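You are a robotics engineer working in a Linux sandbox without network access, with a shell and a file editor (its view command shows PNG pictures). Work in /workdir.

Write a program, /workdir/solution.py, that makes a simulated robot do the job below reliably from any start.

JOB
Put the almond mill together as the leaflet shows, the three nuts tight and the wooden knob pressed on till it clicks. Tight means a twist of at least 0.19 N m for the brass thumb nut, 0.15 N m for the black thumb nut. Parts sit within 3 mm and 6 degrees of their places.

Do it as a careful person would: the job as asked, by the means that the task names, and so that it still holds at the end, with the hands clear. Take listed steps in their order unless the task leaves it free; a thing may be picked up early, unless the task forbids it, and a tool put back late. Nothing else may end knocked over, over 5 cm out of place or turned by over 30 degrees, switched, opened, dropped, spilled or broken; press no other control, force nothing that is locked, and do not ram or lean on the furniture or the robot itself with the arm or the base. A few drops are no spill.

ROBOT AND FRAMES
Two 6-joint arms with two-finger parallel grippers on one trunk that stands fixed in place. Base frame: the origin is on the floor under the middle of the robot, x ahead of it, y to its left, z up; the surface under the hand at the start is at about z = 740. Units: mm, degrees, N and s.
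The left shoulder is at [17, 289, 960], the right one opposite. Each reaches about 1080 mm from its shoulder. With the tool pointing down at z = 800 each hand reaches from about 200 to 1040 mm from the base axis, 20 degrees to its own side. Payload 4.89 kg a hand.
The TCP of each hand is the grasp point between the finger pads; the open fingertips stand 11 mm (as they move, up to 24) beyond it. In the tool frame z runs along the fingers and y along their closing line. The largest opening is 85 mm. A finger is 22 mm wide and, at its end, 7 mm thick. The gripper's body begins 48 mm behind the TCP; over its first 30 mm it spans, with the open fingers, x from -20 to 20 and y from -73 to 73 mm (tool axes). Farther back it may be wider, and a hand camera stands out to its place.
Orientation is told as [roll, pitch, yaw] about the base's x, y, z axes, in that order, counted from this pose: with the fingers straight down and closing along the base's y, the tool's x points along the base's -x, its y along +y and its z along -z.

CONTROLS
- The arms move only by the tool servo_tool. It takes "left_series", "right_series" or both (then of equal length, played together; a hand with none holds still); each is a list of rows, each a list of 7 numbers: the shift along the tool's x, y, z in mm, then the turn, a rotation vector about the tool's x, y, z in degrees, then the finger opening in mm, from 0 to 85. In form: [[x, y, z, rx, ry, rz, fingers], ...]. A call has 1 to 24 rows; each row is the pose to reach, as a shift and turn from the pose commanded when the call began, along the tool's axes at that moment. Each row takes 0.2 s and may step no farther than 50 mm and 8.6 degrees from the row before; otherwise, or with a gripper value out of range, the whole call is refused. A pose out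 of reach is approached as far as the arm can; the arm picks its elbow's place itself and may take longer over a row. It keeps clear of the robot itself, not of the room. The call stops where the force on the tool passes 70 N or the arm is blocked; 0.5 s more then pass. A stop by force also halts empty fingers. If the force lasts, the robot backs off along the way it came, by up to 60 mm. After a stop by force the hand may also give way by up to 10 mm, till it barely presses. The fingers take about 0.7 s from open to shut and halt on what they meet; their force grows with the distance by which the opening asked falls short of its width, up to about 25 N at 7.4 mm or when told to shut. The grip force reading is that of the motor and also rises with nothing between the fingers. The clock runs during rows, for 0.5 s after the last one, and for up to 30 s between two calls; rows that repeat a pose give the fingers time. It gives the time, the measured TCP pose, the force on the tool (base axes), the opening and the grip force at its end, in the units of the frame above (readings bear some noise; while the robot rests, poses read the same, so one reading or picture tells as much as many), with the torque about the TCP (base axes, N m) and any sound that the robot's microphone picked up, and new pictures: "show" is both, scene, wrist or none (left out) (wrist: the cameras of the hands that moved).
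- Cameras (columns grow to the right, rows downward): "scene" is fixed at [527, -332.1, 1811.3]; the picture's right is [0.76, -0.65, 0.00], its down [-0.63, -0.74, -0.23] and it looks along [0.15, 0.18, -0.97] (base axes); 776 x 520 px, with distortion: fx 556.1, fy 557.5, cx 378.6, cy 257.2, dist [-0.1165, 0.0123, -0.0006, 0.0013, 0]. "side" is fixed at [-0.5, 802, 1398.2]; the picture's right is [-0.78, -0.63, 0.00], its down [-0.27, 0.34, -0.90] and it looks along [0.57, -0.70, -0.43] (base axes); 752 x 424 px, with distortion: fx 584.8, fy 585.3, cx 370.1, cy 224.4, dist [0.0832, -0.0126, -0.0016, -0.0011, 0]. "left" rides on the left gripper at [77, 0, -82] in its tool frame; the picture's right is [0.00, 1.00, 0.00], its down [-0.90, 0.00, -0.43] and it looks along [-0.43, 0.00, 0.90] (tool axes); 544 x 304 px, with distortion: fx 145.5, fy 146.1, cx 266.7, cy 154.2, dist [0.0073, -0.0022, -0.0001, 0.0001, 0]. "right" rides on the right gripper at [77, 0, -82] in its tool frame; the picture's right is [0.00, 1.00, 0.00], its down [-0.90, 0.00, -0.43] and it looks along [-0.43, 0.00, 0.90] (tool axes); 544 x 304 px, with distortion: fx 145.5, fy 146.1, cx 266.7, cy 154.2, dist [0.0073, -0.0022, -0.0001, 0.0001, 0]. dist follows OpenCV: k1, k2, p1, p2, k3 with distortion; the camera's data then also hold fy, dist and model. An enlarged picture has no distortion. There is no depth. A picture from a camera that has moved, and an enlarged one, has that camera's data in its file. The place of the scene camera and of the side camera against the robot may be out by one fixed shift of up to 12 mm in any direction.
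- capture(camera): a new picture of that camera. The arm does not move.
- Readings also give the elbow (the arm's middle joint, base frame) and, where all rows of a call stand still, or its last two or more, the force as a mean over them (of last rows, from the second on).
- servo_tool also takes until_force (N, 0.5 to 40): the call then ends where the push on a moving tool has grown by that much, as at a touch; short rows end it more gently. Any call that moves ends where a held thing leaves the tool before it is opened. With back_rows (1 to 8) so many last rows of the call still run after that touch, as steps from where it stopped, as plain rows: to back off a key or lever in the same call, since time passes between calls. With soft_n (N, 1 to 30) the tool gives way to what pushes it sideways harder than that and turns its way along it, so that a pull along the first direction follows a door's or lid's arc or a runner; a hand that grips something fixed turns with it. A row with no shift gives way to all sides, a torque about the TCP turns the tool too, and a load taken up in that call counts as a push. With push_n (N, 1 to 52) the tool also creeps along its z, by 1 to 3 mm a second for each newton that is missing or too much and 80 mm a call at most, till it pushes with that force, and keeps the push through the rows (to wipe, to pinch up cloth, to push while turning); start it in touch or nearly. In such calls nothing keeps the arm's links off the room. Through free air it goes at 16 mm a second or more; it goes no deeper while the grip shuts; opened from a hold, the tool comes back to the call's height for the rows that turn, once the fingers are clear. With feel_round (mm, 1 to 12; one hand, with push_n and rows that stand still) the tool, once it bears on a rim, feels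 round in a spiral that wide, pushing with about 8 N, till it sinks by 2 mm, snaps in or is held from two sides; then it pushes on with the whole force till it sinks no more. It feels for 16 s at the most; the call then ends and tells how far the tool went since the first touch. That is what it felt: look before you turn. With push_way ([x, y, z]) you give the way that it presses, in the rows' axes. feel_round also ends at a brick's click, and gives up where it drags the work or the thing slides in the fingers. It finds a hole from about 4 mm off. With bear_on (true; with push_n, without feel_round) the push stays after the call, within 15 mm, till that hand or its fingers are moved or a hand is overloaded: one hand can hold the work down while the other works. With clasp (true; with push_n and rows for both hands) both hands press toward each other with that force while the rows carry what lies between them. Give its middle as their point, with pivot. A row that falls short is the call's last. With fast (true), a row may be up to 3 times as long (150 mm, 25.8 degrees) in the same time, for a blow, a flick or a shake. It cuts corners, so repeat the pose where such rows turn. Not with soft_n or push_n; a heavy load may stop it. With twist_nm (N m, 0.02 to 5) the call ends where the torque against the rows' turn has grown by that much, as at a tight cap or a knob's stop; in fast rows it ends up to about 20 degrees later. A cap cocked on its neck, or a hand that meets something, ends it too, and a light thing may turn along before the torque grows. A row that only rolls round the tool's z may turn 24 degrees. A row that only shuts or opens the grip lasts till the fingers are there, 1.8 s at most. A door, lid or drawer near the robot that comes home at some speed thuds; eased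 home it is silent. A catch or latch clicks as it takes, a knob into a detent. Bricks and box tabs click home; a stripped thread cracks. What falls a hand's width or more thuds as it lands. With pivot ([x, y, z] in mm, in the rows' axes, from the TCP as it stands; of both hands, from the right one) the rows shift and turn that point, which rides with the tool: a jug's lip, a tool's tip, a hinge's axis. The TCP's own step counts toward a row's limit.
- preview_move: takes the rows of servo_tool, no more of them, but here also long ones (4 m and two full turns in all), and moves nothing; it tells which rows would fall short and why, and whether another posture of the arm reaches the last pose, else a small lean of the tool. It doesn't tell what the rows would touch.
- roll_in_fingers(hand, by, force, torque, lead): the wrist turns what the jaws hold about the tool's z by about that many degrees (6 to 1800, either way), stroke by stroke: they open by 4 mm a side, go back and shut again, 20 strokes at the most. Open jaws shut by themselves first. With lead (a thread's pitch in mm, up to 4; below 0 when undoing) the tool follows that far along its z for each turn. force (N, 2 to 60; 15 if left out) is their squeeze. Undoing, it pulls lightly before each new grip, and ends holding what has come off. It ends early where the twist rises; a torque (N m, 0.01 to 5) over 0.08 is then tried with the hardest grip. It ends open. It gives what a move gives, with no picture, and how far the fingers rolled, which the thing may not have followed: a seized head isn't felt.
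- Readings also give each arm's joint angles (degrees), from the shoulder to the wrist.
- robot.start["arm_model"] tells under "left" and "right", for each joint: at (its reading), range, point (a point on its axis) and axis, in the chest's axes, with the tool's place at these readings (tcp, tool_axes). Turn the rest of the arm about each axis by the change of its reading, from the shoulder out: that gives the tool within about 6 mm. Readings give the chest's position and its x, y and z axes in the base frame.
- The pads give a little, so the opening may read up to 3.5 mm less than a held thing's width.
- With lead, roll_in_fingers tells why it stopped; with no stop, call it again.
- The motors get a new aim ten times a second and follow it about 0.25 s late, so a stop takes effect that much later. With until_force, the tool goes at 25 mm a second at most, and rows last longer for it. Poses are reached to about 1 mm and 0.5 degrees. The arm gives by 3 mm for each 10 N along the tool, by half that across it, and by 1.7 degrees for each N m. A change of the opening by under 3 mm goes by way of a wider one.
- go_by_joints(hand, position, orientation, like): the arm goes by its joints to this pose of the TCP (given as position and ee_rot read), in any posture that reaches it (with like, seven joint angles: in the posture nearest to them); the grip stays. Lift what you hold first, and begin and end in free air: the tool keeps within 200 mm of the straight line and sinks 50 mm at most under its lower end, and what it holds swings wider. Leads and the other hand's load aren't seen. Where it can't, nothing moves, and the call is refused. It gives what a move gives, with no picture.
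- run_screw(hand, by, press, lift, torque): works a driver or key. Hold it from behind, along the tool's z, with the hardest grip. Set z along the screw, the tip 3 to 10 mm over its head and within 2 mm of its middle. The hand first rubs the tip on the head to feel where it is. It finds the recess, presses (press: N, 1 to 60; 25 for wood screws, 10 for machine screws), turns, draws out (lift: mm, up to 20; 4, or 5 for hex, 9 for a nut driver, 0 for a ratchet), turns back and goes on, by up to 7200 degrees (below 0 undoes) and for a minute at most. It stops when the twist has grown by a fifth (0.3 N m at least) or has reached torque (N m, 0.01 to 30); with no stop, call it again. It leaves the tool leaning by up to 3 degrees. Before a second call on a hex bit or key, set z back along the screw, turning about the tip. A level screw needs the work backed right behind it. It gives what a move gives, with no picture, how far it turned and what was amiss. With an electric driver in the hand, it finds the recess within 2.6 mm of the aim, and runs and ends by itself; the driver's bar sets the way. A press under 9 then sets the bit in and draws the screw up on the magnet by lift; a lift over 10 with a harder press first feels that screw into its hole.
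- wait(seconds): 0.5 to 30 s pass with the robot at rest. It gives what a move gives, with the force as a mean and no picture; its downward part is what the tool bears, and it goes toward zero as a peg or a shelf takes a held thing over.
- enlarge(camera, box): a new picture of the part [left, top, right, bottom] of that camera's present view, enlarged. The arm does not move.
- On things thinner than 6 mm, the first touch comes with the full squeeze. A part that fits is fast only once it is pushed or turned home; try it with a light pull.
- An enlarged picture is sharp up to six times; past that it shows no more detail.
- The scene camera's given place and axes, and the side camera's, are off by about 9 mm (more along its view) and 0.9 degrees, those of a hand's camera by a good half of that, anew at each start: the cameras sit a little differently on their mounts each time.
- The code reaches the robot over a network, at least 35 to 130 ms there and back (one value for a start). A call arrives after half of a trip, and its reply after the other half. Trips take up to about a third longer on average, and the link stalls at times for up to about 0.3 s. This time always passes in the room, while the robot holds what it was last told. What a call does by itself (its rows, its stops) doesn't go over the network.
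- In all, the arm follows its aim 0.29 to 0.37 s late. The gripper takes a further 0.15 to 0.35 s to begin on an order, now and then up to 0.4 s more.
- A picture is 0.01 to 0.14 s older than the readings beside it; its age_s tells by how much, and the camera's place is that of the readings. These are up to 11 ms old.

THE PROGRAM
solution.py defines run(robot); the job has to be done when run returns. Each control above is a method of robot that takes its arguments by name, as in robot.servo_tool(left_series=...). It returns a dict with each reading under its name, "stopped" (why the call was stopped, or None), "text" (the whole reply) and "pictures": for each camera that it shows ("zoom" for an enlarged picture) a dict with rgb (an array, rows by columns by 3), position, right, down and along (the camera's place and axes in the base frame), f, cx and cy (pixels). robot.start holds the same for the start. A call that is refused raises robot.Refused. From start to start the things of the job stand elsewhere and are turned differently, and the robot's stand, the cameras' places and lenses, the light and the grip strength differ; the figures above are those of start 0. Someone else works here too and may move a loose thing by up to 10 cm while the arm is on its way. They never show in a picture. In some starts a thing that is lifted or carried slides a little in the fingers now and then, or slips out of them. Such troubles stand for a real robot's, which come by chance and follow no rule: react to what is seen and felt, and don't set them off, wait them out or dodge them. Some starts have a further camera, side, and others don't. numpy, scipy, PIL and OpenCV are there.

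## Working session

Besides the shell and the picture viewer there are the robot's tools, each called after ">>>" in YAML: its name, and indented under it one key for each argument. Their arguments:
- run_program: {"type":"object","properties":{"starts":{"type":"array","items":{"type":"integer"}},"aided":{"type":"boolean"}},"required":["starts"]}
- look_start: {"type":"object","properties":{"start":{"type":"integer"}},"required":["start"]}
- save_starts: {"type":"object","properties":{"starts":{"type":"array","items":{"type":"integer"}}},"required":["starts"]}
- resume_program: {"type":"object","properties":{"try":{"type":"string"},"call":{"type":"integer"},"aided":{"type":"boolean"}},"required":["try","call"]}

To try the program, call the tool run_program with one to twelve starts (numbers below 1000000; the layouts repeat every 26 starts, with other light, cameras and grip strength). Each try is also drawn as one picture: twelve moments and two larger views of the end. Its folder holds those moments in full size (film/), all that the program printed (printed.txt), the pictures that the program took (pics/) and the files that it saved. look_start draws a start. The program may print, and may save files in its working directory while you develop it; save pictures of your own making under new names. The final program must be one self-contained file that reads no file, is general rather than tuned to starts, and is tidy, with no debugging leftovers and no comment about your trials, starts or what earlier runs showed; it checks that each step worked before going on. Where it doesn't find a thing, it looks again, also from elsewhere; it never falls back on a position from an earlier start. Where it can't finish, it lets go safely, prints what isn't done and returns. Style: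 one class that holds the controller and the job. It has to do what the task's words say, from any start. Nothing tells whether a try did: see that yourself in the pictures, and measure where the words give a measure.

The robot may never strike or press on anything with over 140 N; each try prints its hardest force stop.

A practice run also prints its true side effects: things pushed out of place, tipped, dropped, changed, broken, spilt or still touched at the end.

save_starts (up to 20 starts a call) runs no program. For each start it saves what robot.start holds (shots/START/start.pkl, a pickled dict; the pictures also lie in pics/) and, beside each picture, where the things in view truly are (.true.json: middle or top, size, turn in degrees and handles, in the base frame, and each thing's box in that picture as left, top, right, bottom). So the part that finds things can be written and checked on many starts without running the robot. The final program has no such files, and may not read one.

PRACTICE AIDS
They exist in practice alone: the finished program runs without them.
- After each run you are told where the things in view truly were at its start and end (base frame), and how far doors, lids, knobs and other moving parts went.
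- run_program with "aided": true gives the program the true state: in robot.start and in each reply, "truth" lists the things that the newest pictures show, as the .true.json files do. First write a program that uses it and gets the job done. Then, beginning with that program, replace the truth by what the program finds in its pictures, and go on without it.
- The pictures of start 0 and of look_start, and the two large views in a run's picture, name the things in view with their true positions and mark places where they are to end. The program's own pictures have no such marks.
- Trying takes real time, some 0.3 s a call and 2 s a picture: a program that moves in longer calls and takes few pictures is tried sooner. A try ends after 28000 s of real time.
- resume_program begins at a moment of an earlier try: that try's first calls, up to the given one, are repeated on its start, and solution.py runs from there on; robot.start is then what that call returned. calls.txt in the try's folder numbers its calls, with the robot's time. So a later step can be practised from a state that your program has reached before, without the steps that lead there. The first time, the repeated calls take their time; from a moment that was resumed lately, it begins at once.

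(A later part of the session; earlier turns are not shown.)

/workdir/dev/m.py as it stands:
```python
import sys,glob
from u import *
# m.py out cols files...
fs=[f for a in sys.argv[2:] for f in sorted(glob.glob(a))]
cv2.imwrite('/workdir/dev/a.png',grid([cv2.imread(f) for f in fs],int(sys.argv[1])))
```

View /workdir/start0/pics/000_scene.png

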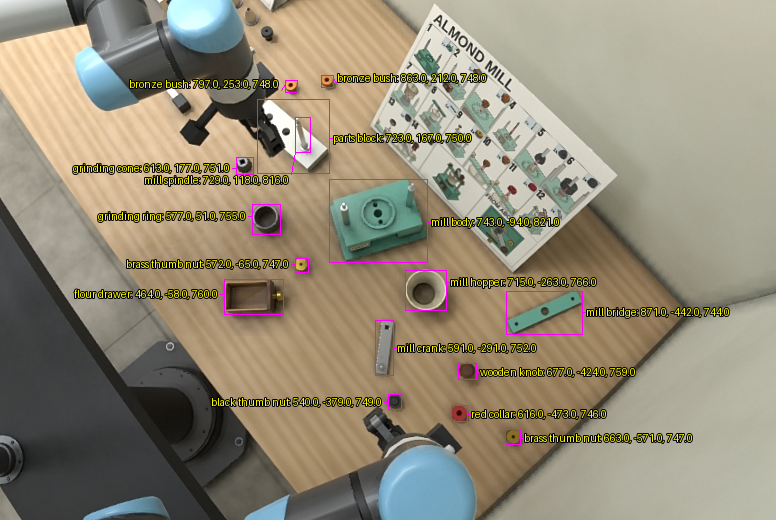

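View /workdir/dev/leaf_c.png

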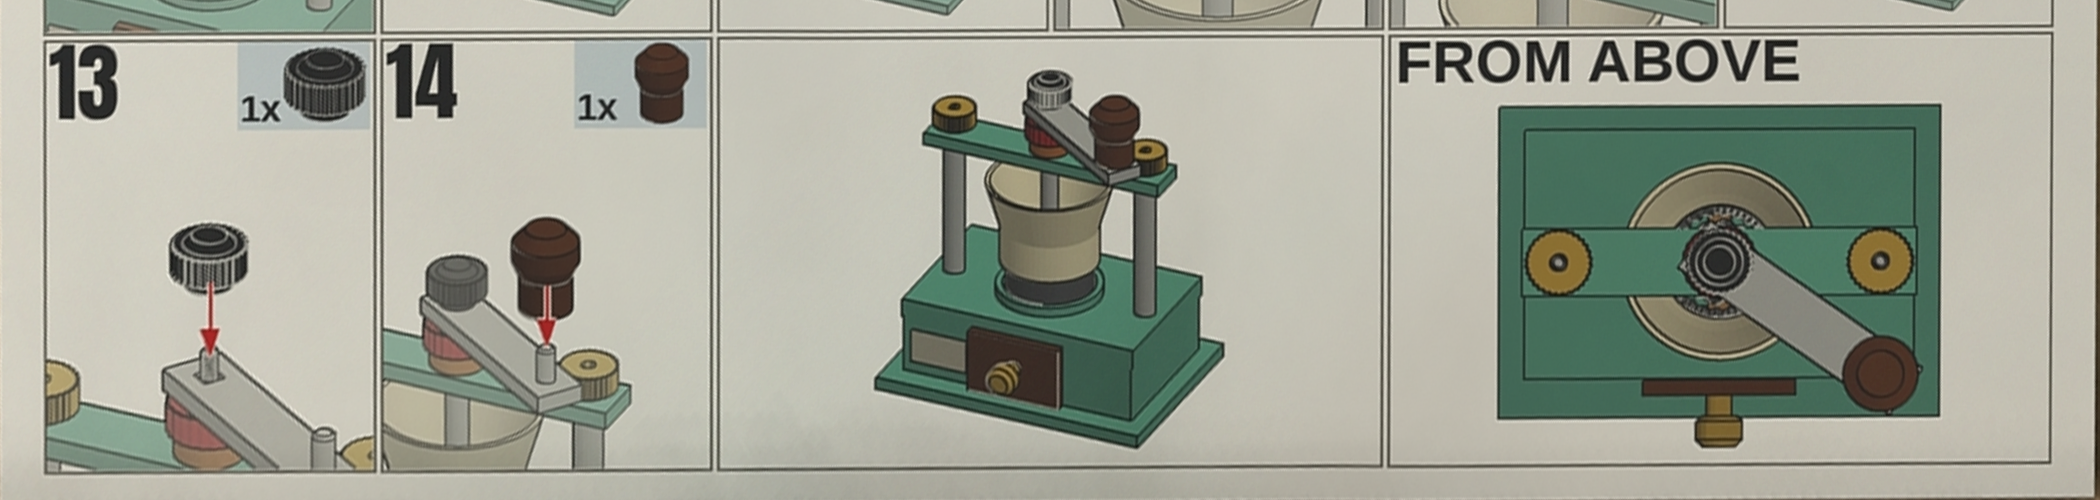

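```bash
cd /workdir; ls runs; ls runs/013_start0 runs/013_start0/fit | head -60; tail -50 runs/013_start0/log.txt | cut -c1-260; cat dev/u.py
```

```text
002_start0
003_start0
004_start0
005_start0
005_start10
005_start16
005_start17
005_start5
005_start7
006_start0
007_start0
008_start0
009_start0
010_start0
011_start0
012_start0
013_start0
runs/013_start0:
calls.txt
ck
film
film.png
fit
log.txt
pics
printed.txt
solution.py

runs/013_start0/fit:
265_1.jpg
270_1.jpg
272_1.jpg
273_1.jpg
291_1.jpg
294_1.jpg
299_1.jpg
301_1.jpg
302_1.jpg
317_1.jpg
319_1.jpg
324_1.jpg
327_1.jpg
328_1.jpg
342_1.jpg
345_1.jpg
350_1.jpg
352_1.jpg
353_1.jpg
352 t670 bring/find_mill/look enlarge    
  fit 352.1 bring/find_mill sup 0.79 n 634 [-0.08 -0.04 -0.01] -> [743.28 -93.92 740.05] -23.6
353 t670 bring/check_hold/look enlarge    
  fit 353.1 bring/check_hold sup 0.60 n 118 [-0.31 -0.01 -0.01  0.12  0.  ] -> [743.82 -93.44 956.23] -8.6
354 t672 aim   R [743.0, -93.3, 965.4] [0.0, 0.1, -8.6] F[0.2, 0.7, -0.5] T[0.01, 0.03, 0.0] w26.1  
355 t673 aim   R [742.3, -94.0, 963.3] [0.0, 0.1, -8.6] F[0.2, 0.0, -0.8] T[0.0, -0.01, 0.0] w26.1  
355 [-0.12 -0.24 14.68 -0.    0.15  0.01]
356 t674 sink   R [742.4, -94.2, 959.7] [0.0, 0.0, -8.6] F[0.8, -0.2, 0.3] T[0.01, 0.02, -0.01] w26.1  
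356 [ 0.06 -0.42 11.08 -0.    0.05  0.01] 1.1
357 t676 sink   R [742.5, -94.2, 959.4] [0.0, 0.0, -8.6] F[0.9, 0.5, 1.8] T[0.04, 0.0, 0.02] w26.1  
357 [ 0.16 -0.4  10.78 -0.    0.05  0.01] 1.5
358 t677 sink   R [741.3, -94.4, 956.3] [0.0, 0.0, -8.6] F[0.9, -0.9, -2.7] T[-0.02, -0.02, 0.01] w26.1  
358 [-1.   -0.78  7.68 -0.    0.05  0.01] -4.5
359 t678 sink   R [741.4, -94.4, 955.9] [0.0, 0.0, -8.6] F[1.1, -0.3, -0.9] T[0.0, -0.03, 0.0] w26.1  
359 [-0.9  -0.77  7.28 -0.    0.05  0.01] 1.8000000000000003
360 t680 sink   R [741.5, -94.4, 955.9] [0.0, 0.1, -8.6] F[0.0, 0.4, 2.7] T[0.02, 0.0, 0.0] w26.1  
360 [-0.85 -0.75  7.28 -0.    0.15  0.01] 3.6
361 t681 sink   R [741.6, -94.3, 955.9] [0.0, 0.1, -8.6] F[-0.1, 0.4, 3.4] T[-0.02, -0.02, 0.0] w26.1  
361 [-0.77 -0.64  7.28 -0.    0.15  0.01] 0.6999999999999997
362 t682 set_fingers   R [741.5, -94.4, 955.9] [0.0, 0.1, -8.6] F[0.5, -1.1, -0.3] T[-0.02, 0.01, -0.02] w34.2  
363 t685 roll   R [741.5, -94.4, 953.7] [-0.2, 0.0, 175.4] F[0.7, 0.2, -0.4] T[0.02, 0.0, 0.02] w34.2  
364 t686 set_fingers   R [741.3, -94.5, 953.6] [-0.1, 0.2, 175.5] F[0.1, -0.4, -0.5] T[-0.01, 0.0, 0.04] w25.9  
365 t690 roll  {'twist_nm': 0.08} R [742.1, -94.2, 952.9] [0.2, 0.2, -144.7] F[-0.3, 0.1, -0.4] T[0.03, 0.0, 0.01] w25.9  
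365 t690 roll  {'twist_nm': 0.08} R [742.1, -94.2, 952.9] [0.2, 0.2, -144.7] F[-0.3, 0.1, -0.4] T[0.03, 0.0, 0.01] w25.9  
   T mill crank [ -1.45  -2.17 158.95] yaw -158 tilt 11
   T black thumb nut [ -1.14  -0.58 186.95] yaw 55 tilt 0
366 t692 set_fingers   R [742.1, -94.3, 952.9] [0.2, 0.2, -144.8] F[0.5, -1.0, -1.0] T[-0.01, 0.0, -0.01] w34.0  
367 t695 roll   R [741.7, -94.1, 953.0] [0.1, -0.1, 175.7] F[0.2, 0.4, 0.5] T[0.01, 0.0, 0.0] w34.0  
368 t696 set_fingers   R [741.7, -94.0, 953.0] [-0.1, 0.0, 175.6] F[0.5, 0.7, -0.3] T[0.09, -0.11, -0.01] w25.8  
369 t700 roll  {'twist_nm': 0.08} R [741.9, -93.8, 951.9] [0.3, 0.1, -144.4] F[0.9, -0.6, -0.4] T[-0.06, -0.11, 0.01] w25.8  
369 t700 roll  {'twist_nm': 0.08} R [741.9, -93.8, 951.9] [0.3, 0.1, -144.4] F[0.9, -0.6, -0.4] T[-0.06, -0.11, 0.01] w25.8  
   T mill crank [ -2.62  -1.96 157.95] yaw -157 tilt 11
   T black thumb nut [ -2.05  -0.98 185.95] yaw 97 tilt 0
370 t701 set_fingers   R [741.9, -93.7, 951.9] [-0.1, 0.0, -144.3] F[-0.5, 0.6, -0.1] T[0.0, -0.01, -0.01] w33.9  
371 t704 roll   R [741.5, -94.3, 952.0] [-0.1, 0.0, 175.3] F[-0.4, -0.4, 0.4] T[0.01, 0.0, -0.01] w33.9  
372 t706 set_fingers   R [741.6, -94.3, 952.0] [-0.1, 0.0, 175.3] F[1.2, 0.9, 0.4] T[0.02, 0.0, -0.03] w25.3  
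373 t709 roll  {'twist_nm': 0.08} R [741.9, -94.5, 951.0] [0.2, 0.2, -144.9] F[0.1, -0.4, -0.1] T[-0.01, -0.02, -0.01] w25.3  
373 t709 roll  {'twist_nm': 0.08} R [741.9, -94.5, 951.0] [0.2, 0.2, -144.9] F[0.1, -0.4, -0.1] T[-0.01, -0.02, -0.01] w25.3  
   T mill crank [ -1.45  -2.17 158.95] yaw -158 tilt 11
   T black thumb nut [ -0.74  -1.5  184.95] yaw 138 tilt 0
374 t711 set_fingers   R [741.8, -94.3, 951.0] [0.2, 0.2, -145.0] F[-0.2, -1.0, 0.3] T[-0.01, 0.0, -0.03] w34.4  
375 t714 roll   R [741.8, -94.1, 950.8] [-0.1, 0.0, 175.6] F[-0.1, -0.1, 0.0] T[-0.02, 0.02, -0.02] w34.4  
376 t716 set_fingers   R [741.7, -94.2, 950.7] [-0.1, 0.0, 175.6] F[-0.8, -1.1, -0.1] T[0.01, 0.01, 0.03] w25.9  
377 t720 roll  {'twist_nm': 0.08} R [741.7, -94.6, 949.8] [0.2, 0.2, -144.5] F[-1.1, -0.2, -0.3] T[-0.01, 0.01, 0.01] w25.9  
377 t720 roll  {'twist_nm': 0.08} R [741.7, -94.6, 949.8] [0.2, 0.2, -144.5] F[-1.1, -0.2, -0.3] T[-0.01, 0.01, 0.01] w25.9  
   T mill crank [ -1.45  -2.17 159.95] yaw -158 tilt 10
   T black thumb nut [ -0.74  -1.5  183.95] yaw 179 tilt 0
378 t721 set_fingers   R [741.8, -94.6, 949.9] [0.2, 0.2, -144.5] F[-0.6, -0.3, -0.2] T[-0.02, 0.0, -0.02] w34.2  
379 t722    R [741.7, -94.8, 1000.2] [0.2, 0.2, -144.5] F[0.4, 0.3, 0.3] T[0.02, 0.02, 0.03] w34.2  
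380 t722 look enlarge    
import cv2,numpy as np,json,pickle
def grid(ims,n):
    h=max(i.shape[0] for i in ims);w=max(i.shape[1] for i in ims)
    ims=[cv2.copyMakeBorder(i,0,h-i.shape[0],0,w-i.shape[1],0) for i in ims]
    while len(ims)%n: ims.append(ims[0]*0)
    return np.vstack([np.hstack(ims[k:k+n]) for k in range(0,len(ims),n)])
def proj(pic,P):
    A=np.array([pic['right'],pic['down'],pic['along']],float)
    v=(np.asarray(P,float)-pic['position'])@A.T
    x=v[...,0]/v[...,2];y=v[...,1]/v[...,2]
    if 'dist' in pic:
        k1,k2,p1,p2,k3=pic['dist'];r2=x*x+y*y;d=1+k1*r2+k2*r2*r2
        x,y=x*d+2*p1*x*y+p2*(r2+2*x*x),y*d+p1*(r2+2*y*y)+2*p2*x*y
    return np.stack([x*pic['f']+pic['cx'],y*pic.get('fy',pic['f'])+pic['cy']],-1)
def plane(pic,o,a,b,ra,rb,sc=4,step=10,gamma=1,lines=True):
    "picture resampled on plane o+u*a+v*b, v upward"
    us=np.arange(ra[0],ra[1],1/sc);vs=np.arange(rb[1],rb[0],-1/sc)
    P=np.array(o)+us[None,:,None]*np.array(a)+vs[:,None,None]*np.array(b)
    m=proj(pic,P).astype(np.float32)
    im=cv2.remap(np.ascontiguousarray(pic['rgb'][...,::-1]),m[...,0],m[...,1],cv2.INTER_CUBIC)
    im=(255*(im/255.)**gamma).astype(np.uint8)
    if lines:
        ov=im.copy()
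        for u in range(int(np.ceil(ra[0]/step))*step,int(ra[1]),step):
            x=int(round((u-ra[0])*sc));cv2.line(ov,(x,0),(x,im.shape[0]),(255,255,0),1)
        for v in range(int(np.ceil(rb[0]/step))*step,int(rb[1]),step):
            y=int(round((rb[1]-v)*sc));cv2.line(ov,(0,y),(im.shape[1],y),(255,255,0),1)
        im=cv2.addWeighted(im,.7,ov,.3,0)
        for u in range(int(np.ceil(ra[0]/step))*step,int(ra[1]),step*2): cv2.putText(im,str(u),(int((u-ra[0])*sc)-6,10),0,.35,(0,0,255))
        for v in range(int(np.ceil(rb[0]/step))*step,int(rb[1]),step*2): cv2.putText(im,str(v),(0,int((rb[1]-v)*sc)+4),0,.35,(0,0,255))
    return im
```

```bash
cd /workdir/dev; cat x2.py | head -30; sed -n 1,200p /workdir/runs/012_start0/printed.txt | cut -c1-250 | tail -40; grep -n "roll_in" /workdir/runs/012_start0/log.txt | cut -c1-700
```

```text
RESUME=[]
def run(robot):
    s=Dev(robot); s.seed(); h='right'; s.park('left'); out=[]
    for name,P in(('v',pointing((720,-100,980),40)),('t',pointing((600,-100,990),-60,-45))):
        s.travel(h,P); C=s.tool(h); C=P.copy()
        hd=s.posture(h,[P]).heading[0]; A=pose(yaw=hd)[:3,:3]
        def go(tag,ds,hold=0):
            nonlocal C
            Ps=[nudged(C,[*A@d[:3],*A@d[3:]]) for d in np.array(ds,float)]
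            rows=[[*untwist(inv(C)@p).tolist(),85] for p in Ps]; rows+=[rows[-1]]*hold
            r=s.call('servo_tool',right_series=rows); C=Ps[-1]; T=s.tool(h)
            e=np.r_[A.T@(T[:3,3]-C[:3,3]),A.T@untwist(T@inv(C))[3:]]
            out.append(f"{name} {tag:8s} e {e} J {r['right_joint angles']}")
        go('still',[[0]*6]); go('still',[[0]*6],5)
        for ax,st,n in((1,.3,8),(1,-.3,8),(0,.3,7),(0,-.3,7),(2,-4,5),(2,4,2),(2,-1,6),(3,.15,5),(4,.15,5)) if name=='v' else ((2,-4,5),(1,.4,6),(1,-.4,6)):
            for k in range(n): go(f'{ax}:{st}',[np.eye(6)[ax]*st])
        for k in range(3):
            go('jump',[np.random.default_rng(k).uniform(-1,1,6)*[15,15,10,3,3,3]])
            v=np.array([1,1,1,.3,.3,.3])
            go('dither',[v*a*(-1)**i for i,a in enumerate((4,3,2.2,1.6,1.1,.7,.4,.2,0))])
            go('down',[[0,0,-5,0,0,0]])
        for k in range(4):
            go('hook',[[3*(k%2*2-1),-4,6,1,1,1],[0,3,8,.6,0,.6],[0,0,8,0,0,0],[0,0,4,0,0,0],[0]*6])
    open('arm.txt','w').write('\n'.join(out))
231 [ 0.06 -0.03  6.03 -0.1   0.09 -0.33] 3.1999999999999997
233 t481 roll   R [800.5, -118.8, 924.5] [0.0, 0.3, 172.9] F[0.3, -0.3, -0.4] T[0.01, 0.0, 0.0] w34.1 
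roll 160.3950831703697
235 t486 roll  {'twist_nm': 0.08} R [800.4, -118.9, 923.6] [0.1, 0.1, -147.4] F[1.7, -0.8, 0.1] T[-0.05, 0.05, 0.04] w26.2 
[([897.0, 911.0], -178.0), ([892.0, 906.0], -180.0)]
237 t491 roll   R [800.4, -119.0, 922.8] [0.0, 0.0, 172.7] F[-0.1, -0.3, 0.1] T[-0.01, -0.01, -0.02] w34.3 
roll 160.238363789981
239 t496 roll  {'twist_nm': 0.08} R [800.0, -119.0, 923.3] [0.2, 0.1, -147.4] F[-0.4, 0.4, 2.1] T[-0.03, 0.02, 0.01] w25.5 
[([896.0, 910.0], -138.0), ([892.0, 906.0], -180.0)]
241 t501 roll   R [800.0, -119.7, 922.9] [-0.1, 0.2, 172.7] F[-0.1, 0.1, 0.0] T[0.05, 0.03, -0.01] w33.8 
roll 160.29013943377245
243 t506 roll  {'twist_nm': 0.08} R [800.3, -118.9, 922.2] [0.0, 0.0, -147.3] F[0.5, -0.1, 0.5] T[-0.03, -0.04, 0.05] w25.5 
[([895.0, 909.0], -99.0), ([892.0, 906.0], -180.0)]
245 t510 roll   R [800.4, -118.6, 922.0] [-0.1, 0.2, 172.4] F[-1.2, 0.2, -0.3] T[-0.02, 0.01, 0.04] w34.1 
roll 159.91784880395835
247 t516 roll  {'twist_nm': 0.08} R [800.3, -118.8, 921.4] [0.2, 0.0, -147.6] F[0.1, 0.4, 0.4] T[-0.04, 0.04, 0.0] w26.1 
[([894.0, 908.0], -59.0), ([892.0, 906.0], -180.0)]
249 t520 roll   R [800.5, -118.6, 920.9] [0.0, 0.0, 172.5] F[0.5, -0.9, -0.4] T[0.02, 0.0, 0.0] w34.3 
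roll 160.0115439469915
251 t526 roll  {'twist_nm': 0.08} R [800.7, -118.6, 919.9] [0.2, 0.2, -147.4] F[-0.1, 0.5, -0.3] T[0.02, -0.01, -0.02] w25.4 
[([894.0, 908.0], -16.0), ([892.0, 906.0], -180.0)]
253 t530 roll   R [800.4, -118.8, 919.7] [-0.1, 0.1, 172.4] F[-0.6, 1.1, -0.2] T[-0.02, 0.0, 0.01] w34.0 
roll 159.94249961271038
255 t536 roll  {'twist_nm': 0.08} R [800.2, -119.3, 918.8] [0.2, 0.2, -147.7] F[0.0, 0.5, 0.5] T[-0.03, -0.04, 0.03] w25.4 
[([893.0, 907.0], 23.0), ([892.0, 906.0], -180.0)]
257 t541 roll   R [800.2, -119.2, 919.0] [-0.1, 0.3, 172.8] F[-0.2, -0.5, -0.9] T[-0.01, 0.01, 0.02] w33.9 
roll 160.34764390145048
259 t546 roll  {'twist_nm': 0.08} R [800.3, -119.4, 918.3] [0.1, -0.1, -73.7] F[1.1, 0.1, 0.6] T[0.01, 0.06, -0.04] w25.5 stopped in row 13 (right hand): the torque grew by the amount asked; the commanded pose is now the measured 
[([892.0, 906.0], 151.0), ([892.0, 906.0], -180.0)]
260 t559  roll_in_fingers {'by': 400, 'torque': 0.25, 'lead': 1.0} R [800.3, -119.3, 918.4] [0.0, -0.1, -102.4] F[0.5, -0.1, -0.1] T[-0.01, 0.01, -0.01] w38.6 the twist at the wrist rose to the torque asked for fingers rolled: 20.0 | strokes: 2 | sto
   T mill body [-0.08 -0.14 -0.05] yaw 0 tilt 0
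   T brass thumb nut [ 62.16  -0.26 151.95] yaw 146 tilt 0
   T brass thumb nut [-61.41   0.37 151.95] yaw -156 tilt 0
   T mill body [-0.08 -0.14 -0.05] yaw 0 tilt 0
   T brass thumb nut [ 62.16  -0.26 151.95] yaw 146 tilt 0
   T brass thumb nut [-61.41   0.37 151.95] yaw -156 tilt 0
bronze bush left tool [0.6, -45.2, -24.1] call 273
^^^^^^^^^^^^^^^^^^^
<run_path>.Trouble: met 277 t583 simple/touch  {'until_force': 4} L [742.6, -94.3, 959.6] [-0.1, -45.1, -23.2] F[-0.2, 0.5, 0.0] T[-0.01, -0.02, -0.01] w23.3 stopped in row 2 (left hand): the force on the tool changed by as much as was asked; the com

106:260 t559  roll_in_fingers {'by': 400, 'torque': 0.25, 'lead': 1.0} R [800.3, -119.3, 918.4] [0.0, -0.1, -102.4] F[0.5, -0.1, -0.1] T[-0.01, 0.01, -0.01] w38.6 the twist at the wrist rose to the torque asked for fingers rolled: 20.0 | strokes: 2 | stopped: the twist at the wrist rose to the torque asked for
107:260 t559  roll_in_fingers {'by': 400, 'torque': 0.25, 'lead': 1.0} R [800.3, -119.3, 918.4] [0.0, -0.1, -102.4] F[0.5, -0.1, -0.1] T[-0.01, 0.01, -0.01] w38.6 the twist at the wrist rose to the torque asked for fingers rolled: 20.0 | strokes: 2 | stopped: the twist at the wrist rose to the torque asked for
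```

```bash
cd /workdir/dev; python3 m.py 3 '../shots/16/pics/*scene.png' '../shots/7/pics/*scene.png' '../shots/5/pics/*scene.png' '../shots/8/pics/*scene.png' '../shots/10/pics/*scene.png' '../shots/11/pics/*scene.png'; python3 -c "
import cv2;a=cv2.imread('a.png');cv2.imwrite('a.png',cv2.resize(a,None,fx=.8,fy=.8,interpolation=cv2.INTER_AREA))"
```

```text
(no output)
```

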